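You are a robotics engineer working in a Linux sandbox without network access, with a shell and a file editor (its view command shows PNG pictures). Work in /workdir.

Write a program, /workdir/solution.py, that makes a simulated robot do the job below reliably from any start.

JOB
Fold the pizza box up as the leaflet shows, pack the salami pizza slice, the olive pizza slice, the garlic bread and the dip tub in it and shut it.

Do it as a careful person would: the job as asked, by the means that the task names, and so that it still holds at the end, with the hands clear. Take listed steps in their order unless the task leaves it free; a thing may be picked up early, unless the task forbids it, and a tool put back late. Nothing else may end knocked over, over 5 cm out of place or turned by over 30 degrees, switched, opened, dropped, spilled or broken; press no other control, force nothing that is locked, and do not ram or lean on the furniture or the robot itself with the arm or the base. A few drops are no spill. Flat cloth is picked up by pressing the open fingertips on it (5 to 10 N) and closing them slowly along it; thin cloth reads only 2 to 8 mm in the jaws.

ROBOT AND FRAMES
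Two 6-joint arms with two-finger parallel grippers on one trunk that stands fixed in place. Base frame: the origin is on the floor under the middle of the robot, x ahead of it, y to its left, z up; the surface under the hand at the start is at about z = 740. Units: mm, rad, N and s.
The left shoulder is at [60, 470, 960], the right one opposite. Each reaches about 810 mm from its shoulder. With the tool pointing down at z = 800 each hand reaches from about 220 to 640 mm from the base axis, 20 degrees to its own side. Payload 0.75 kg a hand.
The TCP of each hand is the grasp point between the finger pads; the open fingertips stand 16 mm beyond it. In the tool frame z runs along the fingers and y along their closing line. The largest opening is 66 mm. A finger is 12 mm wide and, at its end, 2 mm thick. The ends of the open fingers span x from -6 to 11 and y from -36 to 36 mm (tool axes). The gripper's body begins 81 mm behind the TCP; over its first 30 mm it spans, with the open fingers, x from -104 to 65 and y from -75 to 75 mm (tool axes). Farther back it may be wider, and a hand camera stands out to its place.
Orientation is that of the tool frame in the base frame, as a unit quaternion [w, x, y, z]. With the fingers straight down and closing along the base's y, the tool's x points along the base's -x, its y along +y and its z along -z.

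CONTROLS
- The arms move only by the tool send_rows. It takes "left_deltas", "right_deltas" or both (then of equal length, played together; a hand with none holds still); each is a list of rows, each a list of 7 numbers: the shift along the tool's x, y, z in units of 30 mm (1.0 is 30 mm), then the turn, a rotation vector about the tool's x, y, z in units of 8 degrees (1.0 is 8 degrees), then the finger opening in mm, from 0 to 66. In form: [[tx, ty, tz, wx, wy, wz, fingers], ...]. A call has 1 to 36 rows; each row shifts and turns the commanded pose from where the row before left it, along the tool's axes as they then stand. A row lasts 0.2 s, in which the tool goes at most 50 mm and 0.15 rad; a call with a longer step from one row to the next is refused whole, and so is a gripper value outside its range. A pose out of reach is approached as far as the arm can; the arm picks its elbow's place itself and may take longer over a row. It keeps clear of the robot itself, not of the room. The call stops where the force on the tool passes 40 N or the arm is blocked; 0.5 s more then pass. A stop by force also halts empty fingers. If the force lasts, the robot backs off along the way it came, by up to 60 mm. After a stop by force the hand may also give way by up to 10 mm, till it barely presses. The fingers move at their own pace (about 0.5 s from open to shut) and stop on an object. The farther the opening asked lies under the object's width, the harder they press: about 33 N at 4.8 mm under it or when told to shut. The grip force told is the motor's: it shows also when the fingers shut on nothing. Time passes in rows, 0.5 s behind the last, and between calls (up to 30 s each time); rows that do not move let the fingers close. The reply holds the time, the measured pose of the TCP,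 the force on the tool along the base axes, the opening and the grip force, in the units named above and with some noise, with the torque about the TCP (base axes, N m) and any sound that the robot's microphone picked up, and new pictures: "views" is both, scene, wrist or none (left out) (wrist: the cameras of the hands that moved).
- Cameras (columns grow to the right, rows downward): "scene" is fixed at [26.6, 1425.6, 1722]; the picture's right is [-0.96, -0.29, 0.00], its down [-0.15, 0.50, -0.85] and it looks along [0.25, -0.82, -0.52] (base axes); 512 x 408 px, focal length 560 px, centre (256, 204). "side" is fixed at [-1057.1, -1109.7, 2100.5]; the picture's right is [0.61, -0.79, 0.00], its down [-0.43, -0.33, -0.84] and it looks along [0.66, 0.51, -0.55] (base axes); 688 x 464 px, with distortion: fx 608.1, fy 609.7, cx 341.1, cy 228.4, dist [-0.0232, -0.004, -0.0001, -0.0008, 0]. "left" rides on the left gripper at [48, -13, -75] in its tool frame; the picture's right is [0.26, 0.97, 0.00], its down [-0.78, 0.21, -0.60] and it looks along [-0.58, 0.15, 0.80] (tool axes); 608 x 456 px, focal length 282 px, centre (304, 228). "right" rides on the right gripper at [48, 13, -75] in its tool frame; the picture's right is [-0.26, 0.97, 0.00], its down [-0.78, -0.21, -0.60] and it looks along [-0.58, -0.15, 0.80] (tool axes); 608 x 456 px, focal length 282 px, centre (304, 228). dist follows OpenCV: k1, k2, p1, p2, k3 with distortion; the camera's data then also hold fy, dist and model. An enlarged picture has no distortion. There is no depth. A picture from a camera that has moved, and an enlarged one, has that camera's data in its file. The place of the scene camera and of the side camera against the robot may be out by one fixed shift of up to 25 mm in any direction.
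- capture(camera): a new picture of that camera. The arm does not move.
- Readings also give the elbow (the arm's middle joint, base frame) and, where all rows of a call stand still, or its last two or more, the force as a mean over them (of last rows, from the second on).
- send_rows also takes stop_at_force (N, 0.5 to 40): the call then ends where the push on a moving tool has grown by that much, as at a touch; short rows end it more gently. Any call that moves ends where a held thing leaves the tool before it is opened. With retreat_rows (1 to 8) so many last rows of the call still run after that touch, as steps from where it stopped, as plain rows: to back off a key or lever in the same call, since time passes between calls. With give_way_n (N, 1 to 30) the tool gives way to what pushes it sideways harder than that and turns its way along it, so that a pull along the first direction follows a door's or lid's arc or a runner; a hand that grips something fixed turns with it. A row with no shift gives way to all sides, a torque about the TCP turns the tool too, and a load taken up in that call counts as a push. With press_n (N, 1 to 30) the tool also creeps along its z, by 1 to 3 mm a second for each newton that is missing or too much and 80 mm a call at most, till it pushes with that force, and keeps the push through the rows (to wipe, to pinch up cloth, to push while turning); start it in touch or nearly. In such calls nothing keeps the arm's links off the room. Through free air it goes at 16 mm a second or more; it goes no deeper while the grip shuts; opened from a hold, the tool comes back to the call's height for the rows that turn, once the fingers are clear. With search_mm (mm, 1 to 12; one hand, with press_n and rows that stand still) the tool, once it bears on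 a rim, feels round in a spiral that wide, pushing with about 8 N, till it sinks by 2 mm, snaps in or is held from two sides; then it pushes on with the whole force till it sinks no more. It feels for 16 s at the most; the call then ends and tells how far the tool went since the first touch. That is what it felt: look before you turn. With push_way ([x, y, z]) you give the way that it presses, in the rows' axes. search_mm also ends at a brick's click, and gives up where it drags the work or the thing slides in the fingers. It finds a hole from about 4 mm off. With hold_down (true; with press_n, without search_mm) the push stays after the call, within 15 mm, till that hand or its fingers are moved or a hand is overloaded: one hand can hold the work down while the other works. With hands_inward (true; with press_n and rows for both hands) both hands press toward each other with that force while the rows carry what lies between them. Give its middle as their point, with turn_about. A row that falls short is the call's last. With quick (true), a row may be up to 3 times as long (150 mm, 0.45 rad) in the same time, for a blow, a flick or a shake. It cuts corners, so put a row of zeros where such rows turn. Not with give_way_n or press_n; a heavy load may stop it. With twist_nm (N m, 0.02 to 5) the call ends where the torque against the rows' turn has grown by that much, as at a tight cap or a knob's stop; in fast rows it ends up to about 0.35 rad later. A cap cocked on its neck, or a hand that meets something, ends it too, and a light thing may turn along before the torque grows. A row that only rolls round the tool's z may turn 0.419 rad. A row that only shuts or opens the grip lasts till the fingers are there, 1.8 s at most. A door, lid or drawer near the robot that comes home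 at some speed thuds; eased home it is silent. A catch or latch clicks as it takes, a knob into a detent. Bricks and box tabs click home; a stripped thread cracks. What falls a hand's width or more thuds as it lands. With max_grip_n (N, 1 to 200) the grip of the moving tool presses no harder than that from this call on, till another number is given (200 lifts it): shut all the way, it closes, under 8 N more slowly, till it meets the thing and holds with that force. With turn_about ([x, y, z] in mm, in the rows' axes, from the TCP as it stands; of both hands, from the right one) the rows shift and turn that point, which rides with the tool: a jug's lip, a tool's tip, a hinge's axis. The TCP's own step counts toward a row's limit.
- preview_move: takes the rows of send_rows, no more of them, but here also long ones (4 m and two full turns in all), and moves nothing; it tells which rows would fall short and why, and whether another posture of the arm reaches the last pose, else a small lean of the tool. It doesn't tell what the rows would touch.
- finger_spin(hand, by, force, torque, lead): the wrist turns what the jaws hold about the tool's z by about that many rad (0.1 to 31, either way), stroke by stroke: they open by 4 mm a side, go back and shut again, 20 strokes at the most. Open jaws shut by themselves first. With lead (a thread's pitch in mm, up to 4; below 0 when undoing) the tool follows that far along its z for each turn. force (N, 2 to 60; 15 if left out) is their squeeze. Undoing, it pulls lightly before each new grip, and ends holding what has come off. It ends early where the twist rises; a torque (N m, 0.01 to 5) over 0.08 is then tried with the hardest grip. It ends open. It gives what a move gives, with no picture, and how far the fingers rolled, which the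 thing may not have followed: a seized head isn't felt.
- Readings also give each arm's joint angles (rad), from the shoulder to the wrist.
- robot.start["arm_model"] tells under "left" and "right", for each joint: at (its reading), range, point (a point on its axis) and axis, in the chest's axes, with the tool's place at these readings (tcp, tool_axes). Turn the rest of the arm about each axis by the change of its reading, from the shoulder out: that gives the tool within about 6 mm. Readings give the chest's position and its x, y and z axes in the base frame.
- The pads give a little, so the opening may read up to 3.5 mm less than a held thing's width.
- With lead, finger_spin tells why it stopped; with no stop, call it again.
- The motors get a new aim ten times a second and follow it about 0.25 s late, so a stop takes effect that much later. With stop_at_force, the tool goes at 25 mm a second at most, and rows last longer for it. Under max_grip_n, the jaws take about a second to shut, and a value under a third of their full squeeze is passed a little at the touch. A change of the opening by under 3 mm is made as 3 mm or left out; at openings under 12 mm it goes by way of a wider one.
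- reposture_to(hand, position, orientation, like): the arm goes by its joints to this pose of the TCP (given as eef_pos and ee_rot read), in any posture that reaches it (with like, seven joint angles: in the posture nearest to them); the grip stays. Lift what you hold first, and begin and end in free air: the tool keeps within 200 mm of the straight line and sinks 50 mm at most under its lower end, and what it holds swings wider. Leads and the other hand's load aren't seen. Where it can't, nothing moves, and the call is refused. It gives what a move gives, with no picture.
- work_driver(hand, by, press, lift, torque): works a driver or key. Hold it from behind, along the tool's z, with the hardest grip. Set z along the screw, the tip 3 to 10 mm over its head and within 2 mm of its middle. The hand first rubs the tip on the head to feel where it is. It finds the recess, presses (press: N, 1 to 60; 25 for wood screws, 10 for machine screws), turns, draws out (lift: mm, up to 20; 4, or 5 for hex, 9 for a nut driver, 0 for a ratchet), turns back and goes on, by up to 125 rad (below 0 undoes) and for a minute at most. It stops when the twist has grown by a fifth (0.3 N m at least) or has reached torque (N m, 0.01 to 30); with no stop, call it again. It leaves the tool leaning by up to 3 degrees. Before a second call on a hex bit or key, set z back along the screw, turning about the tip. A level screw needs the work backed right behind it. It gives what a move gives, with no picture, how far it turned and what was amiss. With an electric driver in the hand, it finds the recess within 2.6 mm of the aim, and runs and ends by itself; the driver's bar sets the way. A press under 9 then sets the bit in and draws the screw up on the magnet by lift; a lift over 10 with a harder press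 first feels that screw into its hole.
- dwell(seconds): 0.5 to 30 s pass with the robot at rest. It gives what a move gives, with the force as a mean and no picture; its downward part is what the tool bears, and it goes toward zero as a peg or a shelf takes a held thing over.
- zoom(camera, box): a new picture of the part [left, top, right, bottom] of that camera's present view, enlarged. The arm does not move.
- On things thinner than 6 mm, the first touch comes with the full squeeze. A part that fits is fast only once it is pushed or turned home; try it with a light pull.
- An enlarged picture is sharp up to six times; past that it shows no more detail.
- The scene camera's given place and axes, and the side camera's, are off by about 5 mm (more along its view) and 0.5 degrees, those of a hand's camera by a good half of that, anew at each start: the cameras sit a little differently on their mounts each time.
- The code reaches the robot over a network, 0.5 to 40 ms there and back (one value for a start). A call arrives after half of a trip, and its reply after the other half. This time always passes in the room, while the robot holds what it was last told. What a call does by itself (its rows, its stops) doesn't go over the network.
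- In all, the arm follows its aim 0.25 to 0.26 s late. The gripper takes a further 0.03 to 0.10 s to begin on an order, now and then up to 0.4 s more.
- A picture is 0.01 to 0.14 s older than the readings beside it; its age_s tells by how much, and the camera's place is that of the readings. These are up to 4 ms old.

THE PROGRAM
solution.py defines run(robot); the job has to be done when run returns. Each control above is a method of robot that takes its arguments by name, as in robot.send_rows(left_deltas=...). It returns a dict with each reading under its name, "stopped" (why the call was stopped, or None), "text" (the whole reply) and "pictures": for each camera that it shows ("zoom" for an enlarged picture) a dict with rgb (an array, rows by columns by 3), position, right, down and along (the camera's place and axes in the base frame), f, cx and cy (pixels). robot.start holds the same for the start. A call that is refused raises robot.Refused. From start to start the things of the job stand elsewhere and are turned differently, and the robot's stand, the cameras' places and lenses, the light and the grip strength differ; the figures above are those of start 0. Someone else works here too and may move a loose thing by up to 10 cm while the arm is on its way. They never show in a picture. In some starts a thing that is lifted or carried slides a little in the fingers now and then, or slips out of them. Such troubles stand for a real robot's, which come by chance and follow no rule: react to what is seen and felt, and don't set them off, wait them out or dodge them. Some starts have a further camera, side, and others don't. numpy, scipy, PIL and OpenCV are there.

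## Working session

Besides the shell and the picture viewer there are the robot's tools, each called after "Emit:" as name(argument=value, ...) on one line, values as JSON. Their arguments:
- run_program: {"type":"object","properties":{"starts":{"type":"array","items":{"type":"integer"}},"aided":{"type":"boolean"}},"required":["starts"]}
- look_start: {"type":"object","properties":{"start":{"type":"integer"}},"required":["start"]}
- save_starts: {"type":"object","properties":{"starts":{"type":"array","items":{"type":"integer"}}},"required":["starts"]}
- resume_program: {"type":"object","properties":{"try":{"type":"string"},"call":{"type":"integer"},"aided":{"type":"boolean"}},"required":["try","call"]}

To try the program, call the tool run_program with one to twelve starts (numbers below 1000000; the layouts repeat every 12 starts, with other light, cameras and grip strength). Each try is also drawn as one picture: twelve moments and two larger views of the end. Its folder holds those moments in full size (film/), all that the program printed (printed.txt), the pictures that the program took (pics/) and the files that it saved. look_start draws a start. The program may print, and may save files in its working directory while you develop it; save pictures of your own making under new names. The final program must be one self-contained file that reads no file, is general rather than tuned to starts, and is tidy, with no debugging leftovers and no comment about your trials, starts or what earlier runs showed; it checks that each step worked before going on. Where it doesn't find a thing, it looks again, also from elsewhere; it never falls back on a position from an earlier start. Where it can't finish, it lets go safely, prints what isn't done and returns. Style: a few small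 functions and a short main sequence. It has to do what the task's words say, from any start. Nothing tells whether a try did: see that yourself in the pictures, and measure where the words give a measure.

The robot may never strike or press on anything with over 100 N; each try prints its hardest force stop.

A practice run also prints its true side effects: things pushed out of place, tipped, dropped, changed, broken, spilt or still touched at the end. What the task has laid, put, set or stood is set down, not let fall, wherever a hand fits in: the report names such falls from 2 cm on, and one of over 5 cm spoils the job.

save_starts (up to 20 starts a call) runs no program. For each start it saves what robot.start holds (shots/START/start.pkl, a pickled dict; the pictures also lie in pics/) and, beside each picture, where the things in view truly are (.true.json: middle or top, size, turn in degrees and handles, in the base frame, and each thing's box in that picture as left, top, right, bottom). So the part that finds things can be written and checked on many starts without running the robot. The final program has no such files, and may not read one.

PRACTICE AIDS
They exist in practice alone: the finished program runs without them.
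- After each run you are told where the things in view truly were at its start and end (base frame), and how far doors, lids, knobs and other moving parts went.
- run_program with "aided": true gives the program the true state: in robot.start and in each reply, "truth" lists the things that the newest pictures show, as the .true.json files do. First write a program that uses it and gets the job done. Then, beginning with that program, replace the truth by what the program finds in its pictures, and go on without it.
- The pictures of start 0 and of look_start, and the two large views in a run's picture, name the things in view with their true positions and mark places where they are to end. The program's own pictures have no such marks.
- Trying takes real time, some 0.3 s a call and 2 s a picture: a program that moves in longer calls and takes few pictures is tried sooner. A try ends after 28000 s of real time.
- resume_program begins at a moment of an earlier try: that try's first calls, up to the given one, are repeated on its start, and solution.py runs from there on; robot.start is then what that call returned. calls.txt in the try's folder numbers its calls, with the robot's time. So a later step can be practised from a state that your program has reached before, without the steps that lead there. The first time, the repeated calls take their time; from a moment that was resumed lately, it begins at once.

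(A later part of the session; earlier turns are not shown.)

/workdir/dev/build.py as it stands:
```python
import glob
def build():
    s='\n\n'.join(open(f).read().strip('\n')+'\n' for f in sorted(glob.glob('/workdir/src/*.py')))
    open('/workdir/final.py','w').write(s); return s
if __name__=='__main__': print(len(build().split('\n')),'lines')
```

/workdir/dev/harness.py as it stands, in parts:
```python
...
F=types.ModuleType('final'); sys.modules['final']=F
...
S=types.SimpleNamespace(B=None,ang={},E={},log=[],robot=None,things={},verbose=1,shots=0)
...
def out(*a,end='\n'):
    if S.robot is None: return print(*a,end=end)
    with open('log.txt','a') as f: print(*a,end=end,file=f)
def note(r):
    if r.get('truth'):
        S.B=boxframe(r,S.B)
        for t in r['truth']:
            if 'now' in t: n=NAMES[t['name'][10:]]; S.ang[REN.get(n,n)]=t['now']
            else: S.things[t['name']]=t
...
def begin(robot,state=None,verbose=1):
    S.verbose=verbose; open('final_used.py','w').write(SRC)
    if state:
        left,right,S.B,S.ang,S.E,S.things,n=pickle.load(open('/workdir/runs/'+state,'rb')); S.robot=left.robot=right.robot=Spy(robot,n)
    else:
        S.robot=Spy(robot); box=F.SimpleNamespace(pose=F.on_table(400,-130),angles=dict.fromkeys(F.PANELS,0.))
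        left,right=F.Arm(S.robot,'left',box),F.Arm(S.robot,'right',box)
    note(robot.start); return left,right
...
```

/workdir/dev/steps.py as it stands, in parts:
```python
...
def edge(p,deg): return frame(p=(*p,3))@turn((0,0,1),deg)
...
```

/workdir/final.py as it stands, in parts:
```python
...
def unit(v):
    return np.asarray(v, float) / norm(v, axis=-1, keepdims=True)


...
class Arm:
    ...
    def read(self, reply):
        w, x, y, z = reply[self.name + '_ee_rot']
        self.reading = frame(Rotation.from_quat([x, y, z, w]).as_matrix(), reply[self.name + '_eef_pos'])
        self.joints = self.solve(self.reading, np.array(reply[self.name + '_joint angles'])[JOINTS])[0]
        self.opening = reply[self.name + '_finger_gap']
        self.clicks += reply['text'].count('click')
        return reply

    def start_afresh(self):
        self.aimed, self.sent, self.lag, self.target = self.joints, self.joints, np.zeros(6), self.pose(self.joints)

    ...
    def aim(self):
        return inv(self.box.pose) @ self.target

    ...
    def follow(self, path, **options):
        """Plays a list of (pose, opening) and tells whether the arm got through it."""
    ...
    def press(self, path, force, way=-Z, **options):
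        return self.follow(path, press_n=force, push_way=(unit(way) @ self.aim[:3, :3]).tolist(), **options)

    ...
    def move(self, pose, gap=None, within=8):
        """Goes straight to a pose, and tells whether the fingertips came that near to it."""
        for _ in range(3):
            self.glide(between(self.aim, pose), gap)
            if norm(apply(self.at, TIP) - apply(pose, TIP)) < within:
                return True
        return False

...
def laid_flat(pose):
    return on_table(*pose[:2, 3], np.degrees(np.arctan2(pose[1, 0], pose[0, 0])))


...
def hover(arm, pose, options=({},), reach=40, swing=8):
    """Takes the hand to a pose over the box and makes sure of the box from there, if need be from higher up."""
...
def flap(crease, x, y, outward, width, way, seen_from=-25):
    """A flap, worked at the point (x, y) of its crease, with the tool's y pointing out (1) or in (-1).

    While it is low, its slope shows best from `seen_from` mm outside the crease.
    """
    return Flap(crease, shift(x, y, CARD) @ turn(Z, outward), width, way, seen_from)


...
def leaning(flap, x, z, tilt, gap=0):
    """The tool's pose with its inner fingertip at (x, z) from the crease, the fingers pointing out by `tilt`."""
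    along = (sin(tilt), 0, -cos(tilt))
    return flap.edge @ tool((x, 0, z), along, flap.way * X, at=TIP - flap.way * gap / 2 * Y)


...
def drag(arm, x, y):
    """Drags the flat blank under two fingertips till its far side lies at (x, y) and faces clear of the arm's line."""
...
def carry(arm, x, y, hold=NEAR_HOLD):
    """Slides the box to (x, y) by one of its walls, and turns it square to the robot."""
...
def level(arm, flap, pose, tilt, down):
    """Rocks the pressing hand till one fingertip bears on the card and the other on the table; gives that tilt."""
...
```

```bash
cd /workdir; cat dev/exp.py | head -60; cat > dev/bite.py <<'E'
from harness import *
from itertools import cycle
sin,cos,ramp,OPEN,CARD,inv,apply=F.sin,F.cos,F.ramp,F.OPEN,F.CARD,F.inv,F.apply
def rec(arm,fl,tag=''):
    T=inv(fl.edge)@inv(S.B)@S.E[arm.name]@arm.pose(arm.joints); p=apply(T,F.TIP-fl.way*arm.opening/2*F.Y); o=apply(T,F.TIP+fl.way*arm.opening/2*F.Y)
    a=S.ang[fl.crease]; f=np.array(S.robot.last[arm.name+'_contact_force'])@(S.B@fl.edge)[:3,:3]
    q=o-(0,0,S.z0); along=q[0]*cos(a)+(q[2]-1.5)*sin(a); up=-q[0]*sin(a)+(q[2]-1.5)*cos(a)+1.5
    out(f"<{tag}{a:.1f} g{arm.opening:.1f}/{S.robot.last[arm.name+'_grip_force']:.0f} t{np.degrees(np.arcsin(T[0,2])):.1f} i{p[0]:.0f} o{along-fl.width:.1f},{up:.1f} f{f[0]:.0f},{f[2]:.0f} b{apply(inv(S.B0@fl.edge),apply(S.B,fl.edge[:3,3]))[0]:.1f}>",end='')
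    return o
def setup(arm,flap,skim=0,P=15):
    behind=OPEN-flap.width; tilt,x=-6,-behind-2
    shoulder=apply(inv(arm.box.pose@flap.edge),arm.pivots[1])
    down=flap.edge[:3,:3]@(.35*min(F.unit(shoulder[:2])[0],0),0,-1)
    def pose(x,z,tilt): return F.leaning(flap,x,z+max(0,-OPEN*sin(tilt)-CARD),tilt,OPEN)
    S.B0=S.B; S.z0=0
    arm.move(pose(5-behind,55,tilt),OPEN); arm.move(pose(5-behind,7,tilt),within=1.5)
    arm.follow([(pose(5-behind,z,tilt),OPEN) for z in ramp(7,skim,3)]+[(pose(u,skim,tilt),OPEN) for u in ramp(5-behind,x,3)])
    ok=all(arm.press([(pose(x,1,tilt),OPEN)]*2,force,down) for force in (4,8,12,P))
    S.z0=rec(arm,flap,'land')[2]
    if ok: tilt=F.level(arm,flap,lambda t:pose(x,1,t),tilt,down)
    rec(arm,flap,'lev')
    return ok,pose,x,tilt,down
def leave(arm,flap,pose):
    behind=OPEN-flap.width
    tilt=np.degrees(np.arcsin(arm.aim[:3,2]@flap.edge[:3,0]))
    arm.follow([(pose(-behind-12,12,tilt),OPEN)]*2,max_grip_n=200); arm.move(pose(-behind,75,tilt/2))
def wake(robot,state,verbose=0):
    left,right=begin(robot,state,verbose)
    for a in (left,right): a.read(robot.start); a.start_afresh()
    S.robot.last=robot.start; note(S.robot.dwell(seconds=.5))
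    left.box.pose=F.laid_flat(inv(S.E['right'])@S.B)
    return left,right
E
cat > solution.py <<'E'
import sys; sys.path.insert(0,'/workdir/dev')
from bite import *
def run(robot):
    left,arm=wake(robot,'096_start107/s0.pkl'); arm.box.angles['far side']=86; fl=F.NEAR_SIDE
    for name,Sq,push,P in [('a',14,0,15),('b',14,10,15),('c',20,10,15),('d',20,10,21)]:
        for k in range(3):
            F.carry(arm,406,-160,F.FAR_HOLD); F.hover(arm,F.leaning(fl,-25,100,0)); out('\n'+name,end=' ')
            ok,pose,x,tilt,down=setup(arm,fl,-1); way=fl.edge[:3,:3]@(-.2,0,-1)
            if ok and tilt<-1.2:
                arm.press([(pose(x,1,tilt),54.3)]*3,15,down,max_grip_n=9); rec(arm,fl,'sq')
                arm.press([(pose(u,1,tilt),54.3) for u in ramp(x,x-push,4)],P,way,max_grip_n=Sq); rec(arm,fl,'pu')
                for t in (0,2,4,4,4,6,6,0):
                    if not arm.press([(pose(x-push,1,u),54.3) for u in ramp(tilt,t,2)],P,way,max_grip_n=Sq): out('STOP',end=''); break
                    tilt=t; rec(arm,fl)
                    if arm.opening<55 and S.ang[fl.crease]<1.5: break
                leave(arm,fl,pose); break
            leave(arm,fl,pose)
E
```

```text
from arms import *
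from an2 import truth_frame
import os
class Logged:
    """dev: counts calls, logs replies"""
    def __init__(s,robot,n=0): s._r=robot; s.n=n; s.start=robot.start; s.Refused=robot.Refused; s.log=[]
    def __getattr__(s,k):
        f=getattr(s._r,k)
        def g(**kw):
            r=f(**kw); s.n+=1; return r
        return g
def setup(robot):
    rig=Rig(robot); B=truth_frame(robot.start['truth']); obs=[]
    P=lambda u,v,z=0:apply(B,[u,v,z]); D=lambda *d:B[:3,:3]@np.array(d,float)
    for h,views in (('right',[(P(-60,40,150),D(0,-.2,-1),D(0,-1,0)),(P(0,-20,130),D(0,-.4,-1),D(1,-.3,0)*-1),(P(0,150,110),D(0,0,-1),D(-1,-1,0))]),('left',[(P(-60,-120,150),D(0,.6,-1),D(0,-1,0)),(P(0,-60,120),D(0,.8,-1),D(1,-.3,0)),(P(-40,-150,100),D(0,.3,-1),D(.5,-1,0))])):
        for p,z,y in views:
            r=rig.go(h,tool(p,z,y),gap=66,views='wrist'); r['hand']=h; obs.append(r)
        if h=='right': rig.go(h,tool(P(40,200,150),D(0,0,-1),D(0,-1,0)),gap=0)
    calibrate(rig,B,obs)
    return rig,B,P,D
def save(rig,B,tag):
    print('== saved',tag,'at call',rig.robot.n)
    pickle.dump((rig.arm,B,rig.robot.n),open(f'{tag}.pkl','wb'))
def load(robot,f):
    arm,B,n=pickle.load(open('/workdir/runs/'+f,'rb')); rig=Rig.__new__(Rig); rig.robot=Logged(robot,n); rig.arm=arm; rig.last=robot.start; rig.n=0; rig.log=[]
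    P=lambda u,v,z=0:apply(B,[u,v,z]); D=lambda *d:B[:3,:3]@np.array(d,float)
    return rig,B,P,D
def boxframe(r,B0):
    T={t['name']:t for t in r['truth']}
    loc={'right side':(96.5,0),'left side':(-96.5,0),'front wall':(0,-101.7),'back wall':(0,101.7)}
    a=[];w=[];ya=[]
    if 'pizza box' in T: a.append((0,0)); w.append(T['pizza box']['centre'][:2]); ya.append(T['pizza box']['yaw'])
    for n,p in loc.items():
        if 'pizza box '+n in T: a.append(p); w.append(T['pizza box '+n]['pivot'][:2])
    if len(a)<2: return B0
    a=np.array(a,float);w=np.array(w,float); za=(a-a.mean(0))@[1,1j]; zw=(w-w.mean(0))@[1,1j]
    th=np.angle((zw*za.conj()).sum()+sum(15000*np.exp(1j*np.radians(y)) for y in ya)); B=turn((0,0,1),np.degrees(th)); B[:2,3]=w.mean(0)-B[:2,:2]@a.mean(0); B[2,3]=TABLE
    return B
```

Emit:
resume_program(try="096_start107", call=228, aided=true)

```text
start 107: the program ran to its end; ended at 528 s after 133 calls; force stops 0; side effects: none; picture: runs/097_start107/film.png
truly, at the start (base frame, mm): pizza box middle [463.0, -104.0, 741.0], turned 176.0 degrees; salami pizza slice middle [687.0, 292.0, 762.0], turned -165.0 degrees; pizza box inside top [463.0, -106.0, 743.0], turned 176.0 degrees; olive pizza slice middle [599.0, 254.0, 762.0], turned 10.0 degrees; garlic bread middle [508.0, 243.0, 761.0], turned 108.0 degrees; dip tub middle [431.0, 227.0, 763.0], turned 102.0 degrees; pizza box right side middle [342.0, -97.0, 741.0], turned to 0.0 degrees (shut 90.0, open 0.0); pizza board middle [569.0, 257.0, 746.0], turned 102.0 degrees; pizza box right front ear middle [350.0, 30.0, 741.0], turned to -0.0 degrees (shut 90.0, open 0.0); pizza box right back ear middle [335.0, -222.0, 741.0], turned to 0.0 degrees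 (shut 90.0, open 0.0); pizza box front wall middle [470.0, 21.0, 741.0], turned to -0.0 degrees (shut 90.0, open 0.0); pizza box wall top middle [472.0, 49.0, 741.0], turned to 0.0 degrees (shut 90.0, open 0.0); pizza box inner wall middle [474.0, 75.0, 741.0], turned to 0.0 degrees (shut 90.0, open 0.0); pizza box back wall middle [455.0, -230.0, 741.0], turned to -0.0 degrees (shut 90.0, open 0.0); pizza box right lid wing middle [336.0, -346.0, 741.0], turned to 0.0 degrees (shut 90.0, open 0.0); pizza box left side middle [583.0, -112.0, 741.0], turned to 0.0 degrees (shut 90.0, open 0.0)
truly, at the end (base frame, mm): pizza box middle [437.0, -161.0, 741.0], turned 177.0 degrees; salami pizza slice middle [687.0, 292.0, 762.0], turned -165.0 degrees; pizza box inside top [437.0, -163.0, 743.0], turned 177.0 degrees; olive pizza slice middle [599.0, 254.0, 762.0], turned 10.0 degrees; garlic bread middle [508.0, 243.0, 761.0], turned 108.0 degrees; dip tub middle [431.0, 227.0, 763.0], turned 102.0 degrees; pizza box right side middle [317.0, -156.0, 742.0], turned to 0.9 degrees (shut 90.0, open 0.0); pizza box right back ear middle [311.0, -281.0, 742.0], turned to 0.4 degrees (shut 90.0, open 0.0); pizza box right front ear middle [323.0, -28.0, 742.0], turned to 0.4 degrees (shut 90.0, open 0.0); pizza box back wall middle [431.0, -287.0, 741.0], turned to 0.0 degrees (shut 90.0, open 0.0); pizza box front wall middle [443.0, -36.0, 742.0], turned to 0.3 degrees (shut 90.0, open 0.0); pizza box wall top middle [445.0, -8.0, 742.0], turned to -0.1 degrees (shut 90.0, open 0.0); pizza box left side middle [536.0, -166.0, 766.0], turned to 85.2 degrees (shut 90.0, open 0.0); pizza box inner wall middle [446.0, 19.0, 742.0], turned to -0.0 degrees (shut 90.0, open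 0.0); pizza box right lid wing middle [315.0, -405.0, 742.0], turned to 0.2 degrees (shut 90.0, open 0.0); pizza box left back ear middle [533.0, -291.0, 765.0], turned to -7.2 degrees (shut 90.0, open 0.0)
truly, parts that move: pizza box right side turns from 90 (shut) to 0 (open) degrees: 0 at the start, 0 to 11.6 on the way, 0.9 at the end; pizza box right front ear turns from 90 (shut) to 0 (open) degrees: -0 at the start, -0 to 0.5 on the way, 0.4 at the end; pizza box right back ear turns from 90 (shut) to 0 (open) degrees: 0 at the start, 0 to 0.4 on the way, 0.4 at the end; pizza box front wall turns from 90 (shut) to 0 (open) degrees: -0 at the start, -0 to 0.6 on the way, 0.3 at the end; pizza box wall top turns from 90 (shut) to 0 (open) degrees: 0 at the start, -0.1 to 0 on the way, -0.1 at the end; pizza box inner wall turns from 90 (shut) to 0 (open) degrees: 0 at the start, 0 to 0 on the way, -0 at the end; pizza box back wall turns from 90 (shut) to 0 (open) degrees: -0 at the start, -0.6 to 0.2 on the way, 0 at the end; pizza box right lid wing turns from 90 (shut) to 0 (open) degrees: 0 at the start, 0 to 0.2 on the way, 0.2 at the end
```

```bash
cd /workdir; cp final.py solution.py; sed 's/></>\n    </g' runs/097_start107/log.txt
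```

```text
a <land0.1 g66.0/0 t-5.8 i-18 o-0.2,-3.9 f9,24 b-1.8>
    <lev0.0 g66.0/0 t-2.4 i-18 o-0.3,-0.0 f8,21 b-3.2>
    <sq0.1 g63.6/6 t-2.4 i-15 o-0.2,0.0 f5,19 b-3.8>
    <pu0.2 g61.9/11 t-2.5 i-14 o-0.6,-0.1 f11,20 b-4.4>
    <2.6 g61.8/11 t-0.6 i-14 o-0.6,-0.2 f13,19 b-5.0>
    <5.3 g61.6/13 t1.6 i-14 o-0.9,-0.0 f13,20 b-5.2>
    <7.9 g61.5/13 t3.6 i-14 o-0.7,-0.1 f12,19 b-5.2>
    <8.1 g61.5/12 t3.7 i-14 o-0.6,-0.1 f11,18 b-5.4>
    <8.1 g61.5/13 t3.7 i-14 o-0.3,-0.1 f11,20 b-5.8>
    <10.4 g61.3/12 t5.5 i-14 o-0.4,-0.2 f14,19 b-6.0>
    <10.5 g61.3/12 t5.6 i-14 o-0.5,-0.2 f9,17 b-6.0>
    <2.3 g61.2/13 t-0.2 i-14 o-0.6,0.3 f3,24 b-7.8>
b <land1.1 g66.0/0 t-5.8 i-18 o-0.5,-4.4 f12,22 b-0.6>
    <lev0.5 g65.8/0 t-2.2 i-18 o-0.4,-0.8 f10,21 b-2.4>
    <sq0.5 g65.5/9 t-2.3 i-18 o-0.7,-0.7 f9,18 b-2.9>
    <pu1.2 g61.2/10 t-2.3 i-13 o-0.6,-1.1 f13,18 b-11.3>
    <4.0 g60.9/12 t-0.1 i-13 o-0.8,-1.5 f14,19 b-12.5>
    <6.3 g60.8/12 t1.7 i-13 o-0.7,-1.3 f15,17 b-12.5>
    <9.0 g60.8/12 t3.7 i-13 o-0.6,-1.1 f13,18 b-12.9>
    <9.0 g60.8/11 t3.8 i-13 o-0.5,-1.0 f12,18 b-13.1>
    <9.0 g60.8/12 t3.9 i-13 o-0.4,-1.0 f12,17 b-13.3>
    <11.6 g60.4/13 t5.8 i-13 o-0.7,-1.4 f14,18 b-13.3>
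    <11.6 g60.4/13 t5.8 i-13 o-0.6,-1.4 f14,18 b-13.5>
    <3.9 g59.8/13 t0.4 i-12 o-0.8,-0.6 f1,21 b-16.1>
c <land0.6 g66.0/0 t-6.2 i-18 o-0.5,-4.2 f10,21 b-3.2>
    <lev0.0 g66.0/0 t-2.4 i-18 o-0.6,-0.2 f0,24 b-6.1>
    <sq0.2 g61.0/6 t-2.4 i-13 o-0.6,-0.3 f7,16 b-6.7>
    <pu0.8 g55.5/5 t-2.6 i-8 o-0.4,-0.8 f14,20 b-14.8>
    <3.3 g55.0/3 t-0.5 i-7 o-0.1,-0.9 f12,15 b-18.0>
    <5.3 g55.0/4 t1.3 i-7 o-0.3,-0.7 f15,19 b-18.6>
    <7.6 g55.0/4 t3.2 i-7 o-0.3,-0.9 f13,19 b-19.0>
    <7.8 g54.9/4 t3.3 i-7 o-0.4,-0.9 f11,18 b-19.0>
    <7.8 g54.9/3 t3.5 i-7 o-0.5,-0.8 f12,19 b-19.0>
    <9.3 g54.9/3 t5.3 i-7 o-0.3,-0.0 f14,18 b-19.0>
    <9.3 g54.9/4 t5.3 i-7 o-0.4,0.0 f14,18 b-19.0>
    <2.7 g55.0/4 t-0.1 i-7 o-0.7,0.1 f-0,19 b-21.1>
d <land0.8 g66.0/0 t-5.7 i-18 o-0.2,-4.3 f11,22 b-0.2>
    <lev0.3 g66.0/0 t-2.3 i-18 o-0.1,-0.7 f2,21 b-3.2>
    <sq0.3 g65.2/7 t-2.3 i-17 o-0.5,-0.7 f6,18 b-3.2>
    <pu1.2 g57.3/8 t-2.5 i-10 o-0.7,-1.2 f14,23 b-14.9>
    <3.5 g57.1/8 t-0.5 i-9 o-0.7,-0.9 f16,25 b-15.5>
    <5.7 g57.1/8 t1.3 i-9 o-0.7,-1.1 f16,26 b-16.1>
    <8.0 g57.0/7 t3.2 i-10 o-0.9,-1.2 f17,26 b-16.3>
    <8.0 g56.9/8 t3.2 i-10 o-1.0,-1.2 f15,26 b-16.5>
    <8.0 g56.9/7 t3.2 i-9 o-0.9,-1.2 f16,26 b-16.7>
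    <10.5 g56.9/8 t5.3 i-9 o-0.7,-1.1 f16,27 b-16.9>
    <10.7 g56.9/7 t5.5 i-9 o-0.6,-1.2 f16,26 b-17.1>
    <4.0 g57.0/8 t0.0 i-10 o-1.0,-1.0 f4,31 b-18.7>
```

```bash
cd /workdir; cat > solution.py <<'E'
import sys; sys.path.insert(0,'/workdir/dev')
from bite import *
def run(robot):
    left,arm=wake(robot,'096_start107/s0.pkl'); arm.box.angles['far side']=86; fl=F.NEAR_SIDE
    for name,Sq,push,P in [('a',14,4,15),('b',14,8,15),('c',18,8,15),('d',18,8,21)]:
        for k in range(3):
            F.carry(arm,406,-160,F.FAR_HOLD); F.hover(arm,F.leaning(fl,-25,100,0)); out('\n'+name,end=' ')
            ok,pose,x,tilt,down=setup(arm,fl,-1); way=fl.edge[:3,:3]@(-.2,0,-1)
            if ok and tilt<-1.2:
                arm.press([(pose(u,1,tilt),OPEN) for u in ramp(x,x-push,3)],P,way); rec(arm,fl,'pu')
                arm.press([(pose(x-push,1,tilt),54.3)]*3,P,way,max_grip_n=Sq); rec(arm,fl,'sq')
                for t in (4,8,10,12,14,16,18,20,22):
                    if not arm.press([(pose(x-push,1,u),54.3) for u in ramp(tilt,t,2+2*(t==4))],P,way,max_grip_n=Sq): out('STOP',end=''); break
                    tilt=t; rec(arm,fl)
                    if S.ang[fl.crease]<t: break
                else: return
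                leave(arm,fl,pose); break
            leave(arm,fl,pose)
E
```

```text
(no output)
```

Emit:
resume_program(try="096_start107", call=228, aided=true)

```text
start 107: the program ran to its end; ended at 517 s after 124 calls; force stops 0; side effects: pizza box is still touched; pizza box right side is still touched; picture: runs/098_start107/film.png
truly, at the start (base frame, mm): pizza box middle [463.0, -104.0, 741.0], turned 176.0 degrees; salami pizza slice middle [687.0, 292.0, 762.0], turned -165.0 degrees; pizza box inside top [463.0, -106.0, 743.0], turned 176.0 degrees; olive pizza slice middle [599.0, 254.0, 762.0], turned 10.0 degrees; garlic bread middle [508.0, 243.0, 761.0], turned 108.0 degrees; dip tub middle [431.0, 227.0, 763.0], turned 102.0 degrees; pizza box right side middle [342.0, -97.0, 741.0], turned to 0.0 degrees (shut 90.0, open 0.0); pizza board middle [569.0, 257.0, 746.0], turned 102.0 degrees; pizza box right front ear middle [350.0, 30.0, 741.0], turned to -0.0 degrees (shut 90.0, open 0.0); pizza box right back ear middle [335.0, -222.0, 741.0], turned to 0.0 degrees (shut 90.0, open 0.0); pizza box front wall middle [470.0, 21.0, 741.0], turned to -0.0 degrees (shut 90.0, open 0.0); pizza box wall top middle [472.0, 49.0, 741.0], turned to 0.0 degrees (shut 90.0, open 0.0); pizza box inner wall middle [474.0, 75.0, 741.0], turned to 0.0 degrees (shut 90.0, open 0.0); pizza box back wall middle [455.0, -230.0, 741.0], turned to -0.0 degrees (shut 90.0, open 0.0); pizza box right lid wing middle [336.0, -346.0, 741.0], turned to 0.0 degrees (shut 90.0, open 0.0); pizza box left side middle [583.0, -112.0, 741.0], turned to 0.0 degrees (shut 90.0, open 0.0)
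truly, at the end (base frame, mm): pizza box middle [451.0, -156.0, 741.0], turned 177.0 degrees; salami pizza slice middle [687.0, 292.0, 762.0], turned -165.0 degrees; pizza box inside top [451.0, -157.0, 743.0], turned 177.0 degrees; olive pizza slice middle [599.0, 254.0, 762.0], turned 10.0 degrees; garlic bread middle [508.0, 243.0, 761.0], turned 108.0 degrees; dip tub middle [431.0, 227.0, 763.0], turned 102.0 degrees; pizza box right side middle [334.0, -149.0, 753.0], turned to 28.9 degrees (shut 90.0, open 0.0); pizza box right front ear middle [341.0, -22.0, 753.0], turned to 0.4 degrees (shut 90.0, open 0.0); pizza box right back ear middle [327.0, -274.0, 753.0], turned to 0.3 degrees (shut 90.0, open 0.0); pizza box front wall middle [458.0, -30.0, 742.0], turned to 0.3 degrees (shut 90.0, open 0.0); pizza box back wall middle [444.0, -281.0, 741.0], turned to 0.1 degrees (shut 90.0, open 0.0); pizza box wall top middle [460.0, -3.0, 742.0], turned to -0.0 degrees (shut 90.0, open 0.0); pizza box left side middle [550.0, -161.0, 766.0], turned to 85.2 degrees (shut 90.0, open 0.0); pizza box inner wall middle [462.0, 24.0, 742.0], turned to -0.0 degrees (shut 90.0, open 0.0); pizza box left front ear middle [560.0, -35.0, 765.0], turned to -6.9 degrees (shut 90.0, open 0.0); pizza box left back ear middle [546.0, -286.0, 765.0], turned to -7.3 degrees (shut 90.0, open 0.0)
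truly, parts that move: pizza box right side turns from 90 (shut) to 0 (open) degrees: 0 at the start, 0 to 28.9 on the way, 28.9 at the end; pizza box right front ear turns from 90 (shut) to 0 (open) degrees: -0 at the start, -0 to 0.5 on the way, 0.4 at the end; pizza box right back ear turns from 90 (shut) to 0 (open) degrees: 0 at the start, 0 to 0.4 on the way, 0.3 at the end; pizza box front wall turns from 90 (shut) to 0 (open) degrees: -0 at the start, -0 to 0.5 on the way, 0.3 at the end; pizza box wall top turns from 90 (shut) to 0 (open) degrees: 0 at the start, 0 to 0 on the way, -0 at the end; pizza box inner wall turns from 90 (shut) to 0 (open) degrees: 0 at the start, 0 to 0 on the way, -0 at the end; pizza box back wall turns from 90 (shut) to 0 (open) degrees: -0 at the start, -0 to 0.1 on the way, 0.1 at the end; pizza box right lid wing turns from 90 (shut) to 0 (open) degrees: 0 at the start, 0 to 0.2 on the way, 0.2 at the end
```

```bash
cd /workdir; cp final.py solution.py; sed 's/></>\n    </g' runs/098_start107/log.txt
```

```text
a <land0.1 g66.0/0 t-6.2 i-18 o-0.5,-3.8 f9,22 b-3.4>
    <lev0.0 g65.8/0 t-2.3 i-18 o-0.2,0.0 f3,23 b-6.6>
    <pu0.0 g66.0/0 t-2.3 i-17 o0.3,0.0 f11,18 b-7.0>
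    <sq0.1 g61.3/12 t-2.4 i-14 o-0.8,-0.1 f10,17 b-8.8>
    <7.5 g61.2/12 t3.3 i-14 o-0.8,-0.1 f14,19 b-9.4>
    <12.9 g60.8/12 t7.5 i-13 o-0.7,-0.2 f13,18 b-9.8>
    <0.0 g56.2/0 t9.4 i-13 o-5.7,12.0 f9,17 b-9.4>
b <land-0.0 g66.0/0 t-6.0 i-18 o-0.4,-3.8 f9,21 b-3.4>
    <lev0.0 g65.8/0 t-2.1 i-18 o-0.4,0.1 f2,17 b-7.9>
    <pu0.0 g65.8/0 t-2.2 i-18 o-0.6,0.0 f14,18 b-11.3>
    <sq0.1 g65.4/12 t-2.2 i-18 o-0.8,-0.0 f10,18 b-12.3>
    <7.9 g65.1/12 t3.5 i-17 o-0.5,0.0 f13,20 b-12.5>
    <13.5 g64.6/11 t7.6 i-17 o-0.6,0.2 f13,18 b-12.7>
    <0.0 g55.8/0 t9.5 i-17 o-10.6,12.1 f5,15 b-11.3>
c <land0.1 g66.0/0 t-6.3 i-18 o-0.3,-3.8 f12,24 b-1.2>
    <lev0.0 g65.8/0 t-2.1 i-18 o-0.4,-0.1 f1,19 b-5.6>
    <pu0.1 g65.8/0 t-2.1 i-18 o-0.5,-0.2 f13,18 b-8.7>
    <sq0.3 g65.2/17 t-1.9 i-18 o-0.9,0.0 f7,17 b-9.7>
    <7.7 g65.0/16 t3.4 i-18 o-0.7,-0.0 f12,20 b-9.9>
    <13.1 g64.3/16 t7.4 i-17 o-0.7,0.2 f13,18 b-10.1>
    <0.0 g53.2/0 t9.3 i-15 o-10.7,11.4 f9,17 b-9.5>
d <land-0.0 g66.0/0 t-6.0 i-18 o-0.4,-3.8 f8,19 b-4.6>
    <lev0.0 g66.0/0 t-2.3 i-18 o-0.0,-0.2 f1,22 b-8.5>
    <pu0.0 g66.0/1 t-2.2 i-18 o-0.0,-0.0 f18,26 b-9.7>
    <sq0.2 g58.0/12 t-2.6 i-10 o-0.5,-0.3 f13,26 b-16.1>
    <7.1 g57.6/12 t3.1 i-10 o-0.6,-0.2 f16,25 b-18.1>
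    <11.7 g57.4/10 t7.0 i-9 o-0.2,-0.3 f16,24 b-18.3>
    <14.4 g57.1/10 t9.2 i-10 o-0.5,-0.4 f17,26 b-18.5>
    <16.6 g57.0/9 t11.2 i-10 o-0.4,0.1 f16,26 b-18.5>
    <19.0 g56.9/8 t13.2 i-9 o-0.2,-0.0 f17,26 b-18.7>
    <21.5 g56.5/8 t15.3 i-9 o-0.3,0.2 f17,26 b-18.7>
    <24.0 g56.4/8 t17.3 i-9 o-0.3,0.2 f15,26 b-18.7>
    <26.4 g56.2/7 t19.4 i-9 o-0.3,0.5 f16,25 b-18.7>
    <28.9 g55.9/6 t21.5 i-10 o-0.4,0.4 f16,24 b-18.7>
```

```bash
cd /workdir; grep -o "== s0 @[0-9]*" runs/086_start9/log.txt runs/086_start21/log.txt runs/086_start7/log.txt runs/086_start23/log.txt; grep -o "\[fw=[-0-9/]*" runs/086_start20/log.txt runs/086_start9/log.txt runs/086_start7/log.txt runs/085_start1/log.txt| tr '\n' ' '; cat > solution.py <<'E'
import sys; sys.path.insert(0,'/workdir/dev')
from bite import *
def run(robot):
    left,arm=begin(robot,'086_start9/s0.pkl',0); fl=flap=F.FAR_SIDE
    for name,lean in [('a',.35),('b',.6)]:
        F.drag(arm,465,-170); F.hover(arm,F.leaning(fl,-25,100,0)); out('\n'+name,end=' ')
        behind=OPEN-flap.width; tilt,x=-6,-behind-2
        shoulder=apply(inv(arm.box.pose@flap.edge),arm.pivots[1]); out(shoulder)
        down=flap.edge[:3,:3]@(lean*min(F.unit(shoulder[:2])[0],0),0,-1)
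        def pose(x,z,tilt): return F.leaning(flap,x,z+max(0,-OPEN*sin(tilt)-CARD),tilt,OPEN)
        S.B0=S.B; S.z0=0
        arm.move(pose(5-behind,55,tilt),OPEN); arm.move(pose(5-behind,7,tilt),within=1.5); rec(arm,fl,'up')
        arm.follow([(pose(5-behind,z,tilt),OPEN) for z in ramp(7,0,3)]+[(pose(u,0,tilt),OPEN) for u in ramp(5-behind,x,3)]); rec(arm,fl,'skim')
        for force in (4,8,12,15): arm.press([(pose(x,1,tilt),OPEN)]*2,force,down); rec(arm,fl,f'P{force} ')
        for tilt in (-5.3,-4.6,-3.9,-3.2): arm.press([(pose(x,1,tilt),OPEN)]*2,15,down); rec(arm,fl,f'T{tilt} ')
        for u in (3,6,9,12): arm.press([(pose(x-u,1,tilt),OPEN)]*2,15,down); rec(arm,fl,f'U{u} ')
        arm.press([(pose(x-u,1,tilt),OPEN)]*2,20,down); rec(arm,fl,f'P20 ')
        leave(arm,fl,pose)
E
```

```text
runs/086_start9/log.txt:== s0 @33
runs/086_start21/log.txt:== s0 @33
runs/086_start7/log.txt:== s0 @33
runs/086_start23/log.txt:== s0 @33
runs/086_start20/log.txt:[fw=9/1 runs/086_start20/log.txt:[fw=7/1 runs/086_start20/log.txt:[fw=8/1 runs/086_start20/log.txt:[fw=6/2 runs/086_start20/log.txt:[fw=8/1 runs/086_start20/log.txt:[fw=6/1 runs/086_start20/log.txt:[fw=6/9 runs/086_start20/log.txt:[fw=22/23 runs/086_start20/log.txt:[fw=32/35 runs/086_start20/log.txt:[fw=46/50 runs/086_start20/log.txt:[fw=56/58 runs/086_start20/log.txt:[fw=85/85 runs/086_start9/log.txt:[fw=7/1 runs/086_start9/log.txt:[fw=3/1 runs/086_start9/log.txt:[fw=11/18 runs/086_start9/log.txt:[fw=28/31 runs/086_start9/log.txt:[fw=45/48 runs/086_start9/log.txt:[fw=60/62 runs/086_start9/log.txt:[fw=85/85 runs/086_start7/log.txt:[fw=8/1 runs/086_start7/log.txt:[fw=3/1 runs/086_start7/log.txt:[fw=10/13 runs/086_start7/log.txt:[fw=25/30 runs/086_start7/log.txt:[fw=41/45 runs/086_start7/log.txt:[fw=45/58 runs/086_start7/log.txt:[fw=54/59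 runs/086_start7/log.txt:[fw=85/85 runs/085_start1/log.txt:[fw=8/1 runs/085_start1/log.txt:[fw=4/1 runs/085_start1/log.txt:[fw=11/13 runs/085_start1/log.txt:[fw=23/27 runs/085_start1/log.txt:[fw=45/43 runs/085_start1/log.txt:[fw=56/61 runs/085_start1/log.txt:[fw=57/61 runs/085_start1/log.txt:[fw=84/84 
```

Emit:
resume_program(try="086_start9", call=33, aided=true)

```text
start 9: the program ran to its end; ended at 115 s after 45 calls; force stops 0; side effects: none; picture: runs/099_start9/film.png
truly, at the start (base frame, mm): pizza box middle [313.0, -106.0, 741.0], turned 143.0 degrees; salami pizza slice middle [485.0, 385.0, 762.0], turned -142.0 degrees; pizza box inside top [312.0, -107.0, 743.0], turned 143.0 degrees; olive pizza slice middle [419.0, 316.0, 762.0], turned 33.0 degrees; garlic bread middle [339.0, 271.0, 761.0], turned 131.0 degrees; dip tub middle [275.0, 226.0, 763.0], turned 125.0 degrees; pizza box right side middle [217.0, -33.0, 741.0], turned to 0.0 degrees (shut 90.0, open 0.0); pizza box right front ear middle [294.0, 69.0, 741.0], turned to 0.0 degrees (shut 90.0, open 0.0); pizza box front wall middle [389.0, -5.0, 741.0], turned to -0.0 degrees (shut 90.0, open 0.0); pizza board middle [390.0, 307.0, 746.0], turned 125.0 degrees; pizza box wall top middle [406.0, 17.0, 741.0], turned to -0.0 degrees (shut 90.0, open 0.0); pizza box inner wall middle [422.0, 38.0, 741.0], turned to -0.0 degrees (shut 90.0, open 0.0); pizza box right back ear middle [142.0, -133.0, 741.0], turned to 0.0 degrees (shut 90.0, open 0.0); pizza box back wall middle [238.0, -206.0, 741.0], turned to -0.0 degrees (shut 90.0, open 0.0); pizza box left side middle [410.0, -178.0, 741.0], turned to 0.0 degrees (shut 90.0, open 0.0); pizza box left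 front ear middle [486.0, -76.0, 741.0], turned to -0.0 degrees (shut 90.0, open 0.0)
truly, at the end (base frame, mm): pizza box middle [376.0, -104.0, 741.0], turned 141.0 degrees; salami pizza slice middle [485.0, 385.0, 762.0], turned -142.0 degrees; pizza box inside top [375.0, -105.0, 743.0], turned 141.0 degrees; olive pizza slice middle [419.0, 316.0, 762.0], turned 33.0 degrees; garlic bread middle [339.0, 271.0, 761.0], turned 131.0 degrees; dip tub middle [275.0, 226.0, 763.0], turned 125.0 degrees; pizza box left side middle [470.0, -180.0, 742.0], turned to 0.0 degrees (shut 90.0, open 0.0); pizza box left front ear middle [550.0, -81.0, 742.0], turned to 0.0 degrees (shut 90.0, open 0.0); pizza box left back ear middle [391.0, -277.0, 742.0], turned to 0.1 degrees (shut 90.0, open 0.0); pizza box front wall middle [455.0, -6.0, 742.0], turned to 0.1 degrees (shut 90.0, open 0.0); pizza box back wall middle [297.0, -202.0, 741.0], turned to 0.0 degrees (shut 90.0, open 0.0); pizza box wall top middle [472.0, 15.0, 742.0], turned to -0.0 degrees (shut 90.0, open 0.0); pizza box inner wall middle [489.0, 36.0, 742.0], turned to -0.0 degrees (shut 90.0, open 0.0); pizza box right side middle [282.0, -28.0, 742.0], turned to 0.1 degrees (shut 90.0, open 0.0); pizza box left lid wing middle [305.0, -368.0, 742.0], turned to 0.0 degrees (shut 90.0, open 0.0); leaflet middle [734.0, -83.0, 873.0], turned -87.0 degrees
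truly, parts that move: pizza box right side turns from 90 (shut) to 0 (open) degrees: 0 at the start, 0 to 0.1 on the way, 0.1 at the end; pizza box right front ear turns from 90 (shut) to 0 (open) degrees: 0 at the start, 0 to 0 on the way, -0 at the end; pizza box front wall turns from 90 (shut) to 0 (open) degrees: -0 at the start, -0 to 0.1 on the way, 0.1 at the end; pizza box wall top turns from 90 (shut) to 0 (open) degrees: -0 at the start, -0 to -0 on the way, -0 at the end; pizza box inner wall turns from 90 (shut) to 0 (open) degrees: -0 at the start, -0 to -0 on the way, -0 at the end; pizza box right back ear turns from 90 (shut) to 0 (open) degrees: 0 at the start, 0 to 0.2 on the way, 0.2 at the end; pizza box back wall turns from 90 (shut) to 0 (open) degrees: -0 at the start, -0 to 0.1 on the way, 0 at the end; pizza box left side turns from 90 (shut) to 0 (open) degrees: 0 at the start, 0 to 0.1 on the way, 0 at the end
```

```bash
cd /workdir; cp final.py solution.py; sed 's/></>\n    </g' runs/099_start9/log.txt
```

```text
a [-120.1 -486.5  217. ]
<up0.1 g66.1/0 t-5.9 i-12 o5.1,5.2 f1,5 b0.0>
    <skim0.1 g66.1/0 t-5.7 i-13 o4.5,-2.3 f9,-3 b0.0>
    <P4 0.1 g66.1/0 t-5.6 i-15 o2.6,-2.2 f7,2 b0.0>
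    <P8 0.1 g65.8/0 t-5.5 i-15 o2.5,-2.3 f6,8 b0.0>
    <P12 0.1 g65.8/0 t-5.5 i-14 o2.8,-2.4 f3,16 b0.0>
    <P15 0.1 g65.5/0 t-5.4 i-14 o2.9,-2.5 f3,21 b0.0>
    <T-5.3 0.1 g65.5/0 t-5.0 i-14 o2.8,-2.5 f3,19 b0.0>
    <T-4.6 0.1 g65.5/0 t-4.1 i-14 o3.0,-2.5 f3,20 b0.0>
    <T-3.9 0.1 g65.5/0 t-3.6 i-14 o2.9,-2.6 f2,20 b0.0>
    <T-3.2 0.1 g65.8/0 t-2.6 i-14 o2.9,-2.5 f2,17 b0.0>
    <U3 0.1 g65.8/0 t-2.4 i-14 o3.1,-2.6 f4,22 b0.0>
    <U6 0.1 g65.8/0 t-2.2 i-14 o3.0,-2.4 f7,19 b0.0>
    <U9 0.1 g65.5/0 t-2.0 i-14 o2.9,-2.0 f8,14 b-3.1>
    <U12 0.1 g65.2/0 t-1.9 i-15 o2.2,-2.0 f10,19 b-3.6>
    <P20 0.1 g65.5/0 t-1.9 i-15 o2.4,-1.9 f7,24 b-4.1>
b [-116.8 -489.2  216.9]
<up-0.0 g66.1/0 t-6.0 i-13 o4.6,1.6 f6,-7 b0.0>
    <skim-0.0 g66.1/0 t-6.0 i-18 o-0.6,0.6 f6,-6 b0.0>
    <P4 -0.0 g66.1/0 t-5.9 i-18 o-0.8,0.1 f5,-3 b-0.3>
    <P8 -0.0 g66.1/0 t-5.7 i-18 o-0.6,0.2 f4,0 b-0.3>
    <P12 -0.0 g65.8/0 t-5.2 i-17 o-0.1,-2.1 f4,9 b-1.3>
    <P15 -0.0 g65.5/0 t-4.9 i-17 o-0.0,-1.9 f2,19 b-1.3>
    <T-5.3 -0.0 g65.5/0 t-4.3 i-17 o-0.0,-2.0 f-2,19 b-1.3>
    <T-4.6 -0.0 g65.5/0 t-3.5 i-17 o0.2,-2.1 f3,20 b-1.3>
    <T-3.9 -0.0 g65.5/0 t-3.4 i-17 o0.2,-2.2 f2,20 b-1.3>
    <T-3.2 -0.0 g65.5/0 t-2.6 i-17 o0.2,-2.2 f1,20 b-1.3>
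    <U3 0.0 g65.5/0 t-2.3 i-17 o0.0,-2.1 f4,19 b-1.3>
    <U6 0.0 g65.5/0 t-2.1 i-17 o0.0,-2.0 f6,19 b-1.3>
    <U9 0.0 g65.5/0 t-2.1 i-17 o0.1,-2.1 f9,17 b-1.5>
    <U12 0.0 g65.5/0 t-1.9 i-17 o-0.2,-1.7 f10,18 b-1.6>
    <P20 0.1 g65.5/0 t-1.8 i-17 o-0.1,-1.7 f10,23 b-2.1>
```

```bash
cd /workdir; cat >> dev/bite.py <<'E'
def setup2(arm,flap,P=20,past=4):
    behind=OPEN-flap.width; tilt,x=-6,7-behind
    shoulder=apply(inv(arm.box.pose@flap.edge),arm.pivots[1])
    down=flap.edge[:3,:3]@(.35*min(F.unit(shoulder[:2])[0],0),0,-1)
    def pose(x,z,tilt): return F.leaning(flap,x,z+max(0,-OPEN*sin(tilt)-CARD),tilt,OPEN)
    S.B0=S.B; S.z0=0
    arm.move(pose(x,55,tilt),OPEN); arm.move(pose(x,5,tilt),within=1.5)
    ok=all(arm.press([(pose(x,1,tilt),OPEN)]*2,force,down) for force in (4,8,12,16,P))
    S.z0=rec(arm,flap,'land')[2]
    for n in range(12):
        outer=apply(inv(flap.edge)@arm.at,F.TIP+flap.way*OPEN/2*F.Y)[0]
        if not ok or outer<flap.width-past: break
        x-=4; ok=arm.press([(pose(x,1,tilt),OPEN)]*2,P,down)
    rec(arm,flap,f'in{n} ')
    if ok: tilt=level(arm,flap,lambda t:pose(x,1,t),tilt,down,P)
    rec(arm,flap,'lev')
    return ok,pose,x,tilt,down
def level(arm, flap, pose, tilt, down,P):
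    def feel():
        arm.press([(pose(tilt), OPEN)] * 2, P, down)
        inner, outer = apply(arm.pose(arm.joints), F.TIP + np.outer((-1, 1), flap.way * OPEN / 2 * F.Y))[:, 2]
        heights.append(outer)
        return inner - outer
    heights = []
    step = feel()
    while tilt < 3 and (step > CARD or heights[-1] < min(heights[-4:]) + .4):
        tilt += .7
        step = feel()
    table = min(heights[-4:])
    while tilt > -8 and step < CARD + .2 and heights[-1] > table + .25:
        tilt -= .6
        step = feel()
    return tilt
E
cat > solution.py <<'E'
import sys; sys.path.insert(0,'/workdir/dev')
from bite import *
def run(robot):
    left,arm=wake(robot,'096_start107/s0.pkl',1); arm.box.angles['far side']=86; fl=F.NEAR_SIDE
    for name,Sq,P in [('a',9,15),('b',14,15),('c',9,20),('d',14,20),('e',18,20),('f',14,24)]:
        F.carry(arm,412,-160,F.FAR_HOLD); F.hover(arm,F.leaning(fl,-25,100,0)); out('\n'+name,end=' ')
        ok,pose,x,tilt,down=setup2(arm,fl,P); way=fl.edge[:3,:3]@(-.2,0,-1)
        if ok:
            arm.press([(pose(x,1,tilt),54.3)]*3,P,down,max_grip_n=Sq); rec(arm,fl,'sq')
            for t in (8,10,12,16,22):
                if not arm.press([(pose(x,1,u),54.3) for u in ramp(tilt,t,2+6*(t==8))],P,way,max_grip_n=Sq): out('STOP',end=''); break
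                tilt=t; rec(arm,fl)
                if S.ang[fl.crease]<t: break
            else: return
        leave(arm,fl,pose)
E
```

```text
(no output)
```

Emit:
resume_program(try="096_start107", call=228, aided=true)

```text
start 107: the program ran to its end; ended at 512 s after 128 calls; force stops 4, the hardest at 40 N; side effects: none; picture: runs/100_start107/film.png
truly, at the start (base frame, mm): pizza box middle [463.0, -104.0, 741.0], turned 176.0 degrees; salami pizza slice middle [687.0, 292.0, 762.0], turned -165.0 degrees; pizza box inside top [463.0, -106.0, 743.0], turned 176.0 degrees; olive pizza slice middle [599.0, 254.0, 762.0], turned 10.0 degrees; garlic bread middle [508.0, 243.0, 761.0], turned 108.0 degrees; dip tub middle [431.0, 227.0, 763.0], turned 102.0 degrees; pizza box right side middle [342.0, -97.0, 741.0], turned to 0.0 degrees (shut 90.0, open 0.0); pizza board middle [569.0, 257.0, 746.0], turned 102.0 degrees; pizza box right front ear middle [350.0, 30.0, 741.0], turned to -0.0 degrees (shut 90.0, open 0.0); pizza box right back ear middle [335.0, -222.0, 741.0], turned to 0.0 degrees (shut 90.0, open 0.0); pizza box front wall middle [470.0, 21.0, 741.0], turned to -0.0 degrees (shut 90.0, open 0.0); pizza box wall top middle [472.0, 49.0, 741.0], turned to 0.0 degrees (shut 90.0, open 0.0); pizza box inner wall middle [474.0, 75.0, 741.0], turned to 0.0 degrees (shut 90.0, open 0.0); pizza box back wall middle [455.0, -230.0, 741.0], turned to -0.0 degrees (shut 90.0, open 0.0); pizza box right lid wing middle [336.0, -346.0, 741.0], turned to 0.0 degrees (shut 90.0, open 0.0); pizza box left side middle [583.0, -112.0, 741.0], turned to 0.0 degrees (shut 90.0, open 0.0)
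truly, at the end (base frame, mm): pizza box middle [421.0, -166.0, 741.0], turned 179.0 degrees; salami pizza slice middle [687.0, 292.0, 762.0], turned -165.0 degrees; pizza box inside top [421.0, -168.0, 743.0], turned 179.0 degrees; olive pizza slice middle [599.0, 254.0, 762.0], turned 10.0 degrees; garlic bread middle [508.0, 243.0, 761.0], turned 108.0 degrees; dip tub middle [431.0, 227.0, 763.0], turned 102.0 degrees; pizza box right side middle [300.0, -163.0, 742.0], turned to 0.0 degrees (shut 90.0, open 0.0); pizza box right front ear middle [303.0, -36.0, 742.0], turned to 0.5 degrees (shut 90.0, open 0.0); pizza box right back ear middle [297.0, -288.0, 742.0], turned to 0.3 degrees (shut 90.0, open 0.0); pizza box front wall middle [423.0, -40.0, 742.0], turned to 0.2 degrees (shut 90.0, open 0.0); pizza box back wall middle [418.0, -292.0, 741.0], turned to -0.0 degrees (shut 90.0, open 0.0); pizza box wall top middle [424.0, -13.0, 742.0], turned to -0.0 degrees (shut 90.0, open 0.0); pizza box left side middle [519.0, -168.0, 766.0], turned to 85.6 degrees (shut 90.0, open 0.0); pizza box inner wall middle [425.0, 14.0, 742.0], turned to -0.0 degrees (shut 90.0, open 0.0); pizza box left front ear middle [525.0, -41.0, 765.0], turned to -7.0 degrees (shut 90.0, open 0.0); pizza box left back ear middle [520.0, -293.0, 765.0], turned to -7.3 degrees (shut 90.0, open 0.0)
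truly, parts that move: pizza box right side turns from 90 (shut) to 0 (open) degrees: 0 at the start, 0 to 13.4 on the way, 0 at the end; pizza box right front ear turns from 90 (shut) to 0 (open) degrees: -0 at the start, -0 to 0.5 on the way, 0.5 at the end; pizza box right back ear turns from 90 (shut) to 0 (open) degrees: 0 at the start, 0 to 0.4 on the way, 0.3 at the end; pizza box front wall turns from 90 (shut) to 0 (open) degrees: -0 at the start, -0 to 0.5 on the way, 0.2 at the end; pizza box wall top turns from 90 (shut) to 0 (open) degrees: 0 at the start, 0 to 0 on the way, -0 at the end; pizza box inner wall turns from 90 (shut) to 0 (open) degrees: 0 at the start, 0 to 0 on the way, -0 at the end; pizza box back wall turns from 90 (shut) to 0 (open) degrees: -0 at the start, -0 to 0.1 on the way, -0 at the end; pizza box right lid wing turns from 90 (shut) to 0 (open) degrees: 0 at the start, 0 to 0.1 on the way, 0.1 at the end
```

```bash
cd /workdir; cp solution.py tmp/stub.py; cp final.py solution.py; sed 's/></>\n    </g' runs/100_start107/log.txt
```

```text
a <land0.2 g66.0/0 t-6.2 i-12 o5.6,-4.0 f6,18 b0.0>
    <in5 -0.0 g66.0/0 t-5.6 i-18 o-0.1,0.1 f19,23 b-5.0>
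    <lev0.0 g66.0/0 t-2.3 i-18 o-0.4,-0.2 f3,21 b-15.2>
    <sq0.1 g64.0/7 t-2.3 i-16 o-0.7,-0.0 f2,15 b-15.2>
    <12.3 g63.3/6 t7.5 i-16 o-0.5,0.9 f15,20 b-15.5>
    <0.0 g55.9/0 t9.1 i-16 o-8.7,12.0 f9,16 b-15.0>
b <land0.1 g66.0/0 t-5.8 i-12 o5.7,-4.0 f4,20 b0.0>
    <in6 -0.0 g66.0/0 t-5.4 i-18 o-0.5,0.1 f17,20 b-9.7>
    <lev0.0 g65.8/0 t-2.2 i-18 o-0.6,-0.1 f8,20 b-16.5>
    <sq0.0 g65.4/12 t-2.3 i-18 o-0.8,-0.0 f4,17 b-16.7>
    <13.4 g64.6/12 t7.5 i-17 o-0.3,0.3 f13,20 b-17.5>
    <0.0 g55.4/0 t9.7 i-17 o-10.7,12.5 f8,16 b-16.3>
c <land0.1 g66.0/0 t-5.8 i-7 o10.4,-3.9 f6,24 b0.0> >>116 ['stopped in row 2 (right hand): the force on the tool passed its limit '] <in3 0.1 g66.0/0 t-5.0 i-7 o10.5,-0.0 f-1,4 b0.0>
    <lev0.1 g66.0/0 t-5.0 i-7 o10.5,-0.0 f-1,4 b0.0>
d <land0.1 g66.0/0 t-5.8 i-9 o8.0,-3.8 f5,26 b0.0> >>131 ['stopped in row 2 (right hand): the force on the tool passed its limit '] <in4 0.1 g66.0/0 t-4.9 i-11 o6.3,-0.0 f-2,2 b0.0>
    <lev0.1 g66.0/0 t-4.9 i-11 o6.3,-0.0 f-2,2 b0.0>
e <land0.0 g66.0/0 t-5.8 i-10 o7.5,-3.9 f3,24 b0.0> >>147 ['stopped in row 2 (right hand): the force on the tool passed its limit '] <in3 0.0 g66.0/0 t-5.0 i-10 o7.5,0.2 f-1,4 b0.0>
    <lev0.0 g66.0/0 t-5.0 i-10 o7.5,0.2 f-1,4 b0.0>
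f <land0.0 g66.0/0 t-5.7 i-9 o8.4,-3.7 f12,32 b0.0> >>159 ['stopped in row 2 (right hand): the force on the tool passed its limit '] <in1 0.0 g66.0/0 t-5.7 i-9 o8.5,0.1 f2,4 b0.0>
    <lev0.0 g66.0/0 t-5.7 i-9 o8.5,0.1 f2,4 b0.0>
```

```bash
cd /workdir; python3 - <<'E'
p='dev/bite.py'; s=open(p).read()
s=s.replace("""for force in (4,8,12,16,P))
    S.z0=rec(arm,flap,'land')[2]
    for n in range(12):""","""for force in (4,8))
    S.z0=rec(arm,flap,'land')[2]
    for n in range(12):""").replace("""        x-=4; ok=arm.press([(pose(x,1,tilt),OPEN)]*2,P,down)
    rec(arm,flap,f'in{n} ')
""","""        x-=4; ok=arm.press([(pose(x,1,tilt),OPEN)]*2,8,down)
    rec(arm,flap,f'in{n} ')
    ok=ok and all(arm.press([(pose(x,1,tilt),OPEN)]*2,force,down) for force in (12,P))
""")
open(p,'w').write(s)
E
cat > solution.py <<'E'
import sys; sys.path.insert(0,'/workdir/dev')
from bite import *
def run(robot):
    left,arm=wake(robot,'096_start107/s0.pkl',1); arm.box.angles['far side']=86; fl=F.NEAR_SIDE
    for name,Sq,P in [('a',14,15),('b',14,15),('c',14,15)]:
        F.carry(arm,412,-160,F.FAR_HOLD); F.hover(arm,F.leaning(fl,-25,100,0)); out('\n'+name,end=' ')
        ok,pose,x,tilt,down=setup2(arm,fl,P); way=fl.edge[:3,:3]@(-.2,0,-1)
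        if ok:
            arm.press([(pose(x,1,tilt),54.3)]*3,P,down,max_grip_n=Sq); rec(arm,fl,'sq')
            if name=='a':
                arm.press([(pose(x,1,u),54.3) for u in ramp(tilt,8,8)],P,way); rec(arm,fl)
                for k in range(2): arm.press([(pose(x,1,8),54.3)]*2,P,way); rec(arm,fl,'plain')
                for k in range(2): arm.press([(pose(x,1,8),54.3)]*2,P,way,max_grip_n=Sq); rec(arm,fl,'again')
            if name=='b':
                arm.press([(pose(x,1,u),54.3) for u in ramp(tilt,22,16)],P,way); rec(arm,fl)
            if name=='c':
                arm.press([(pose(x-k*.6,1,u),54.3) for k,u in enumerate(ramp(tilt,22,16))],P,way); rec(arm,fl)
            if S.ang[fl.crease]>20: return
        leave(arm,fl,pose)
E
```

```text
(no output)
```

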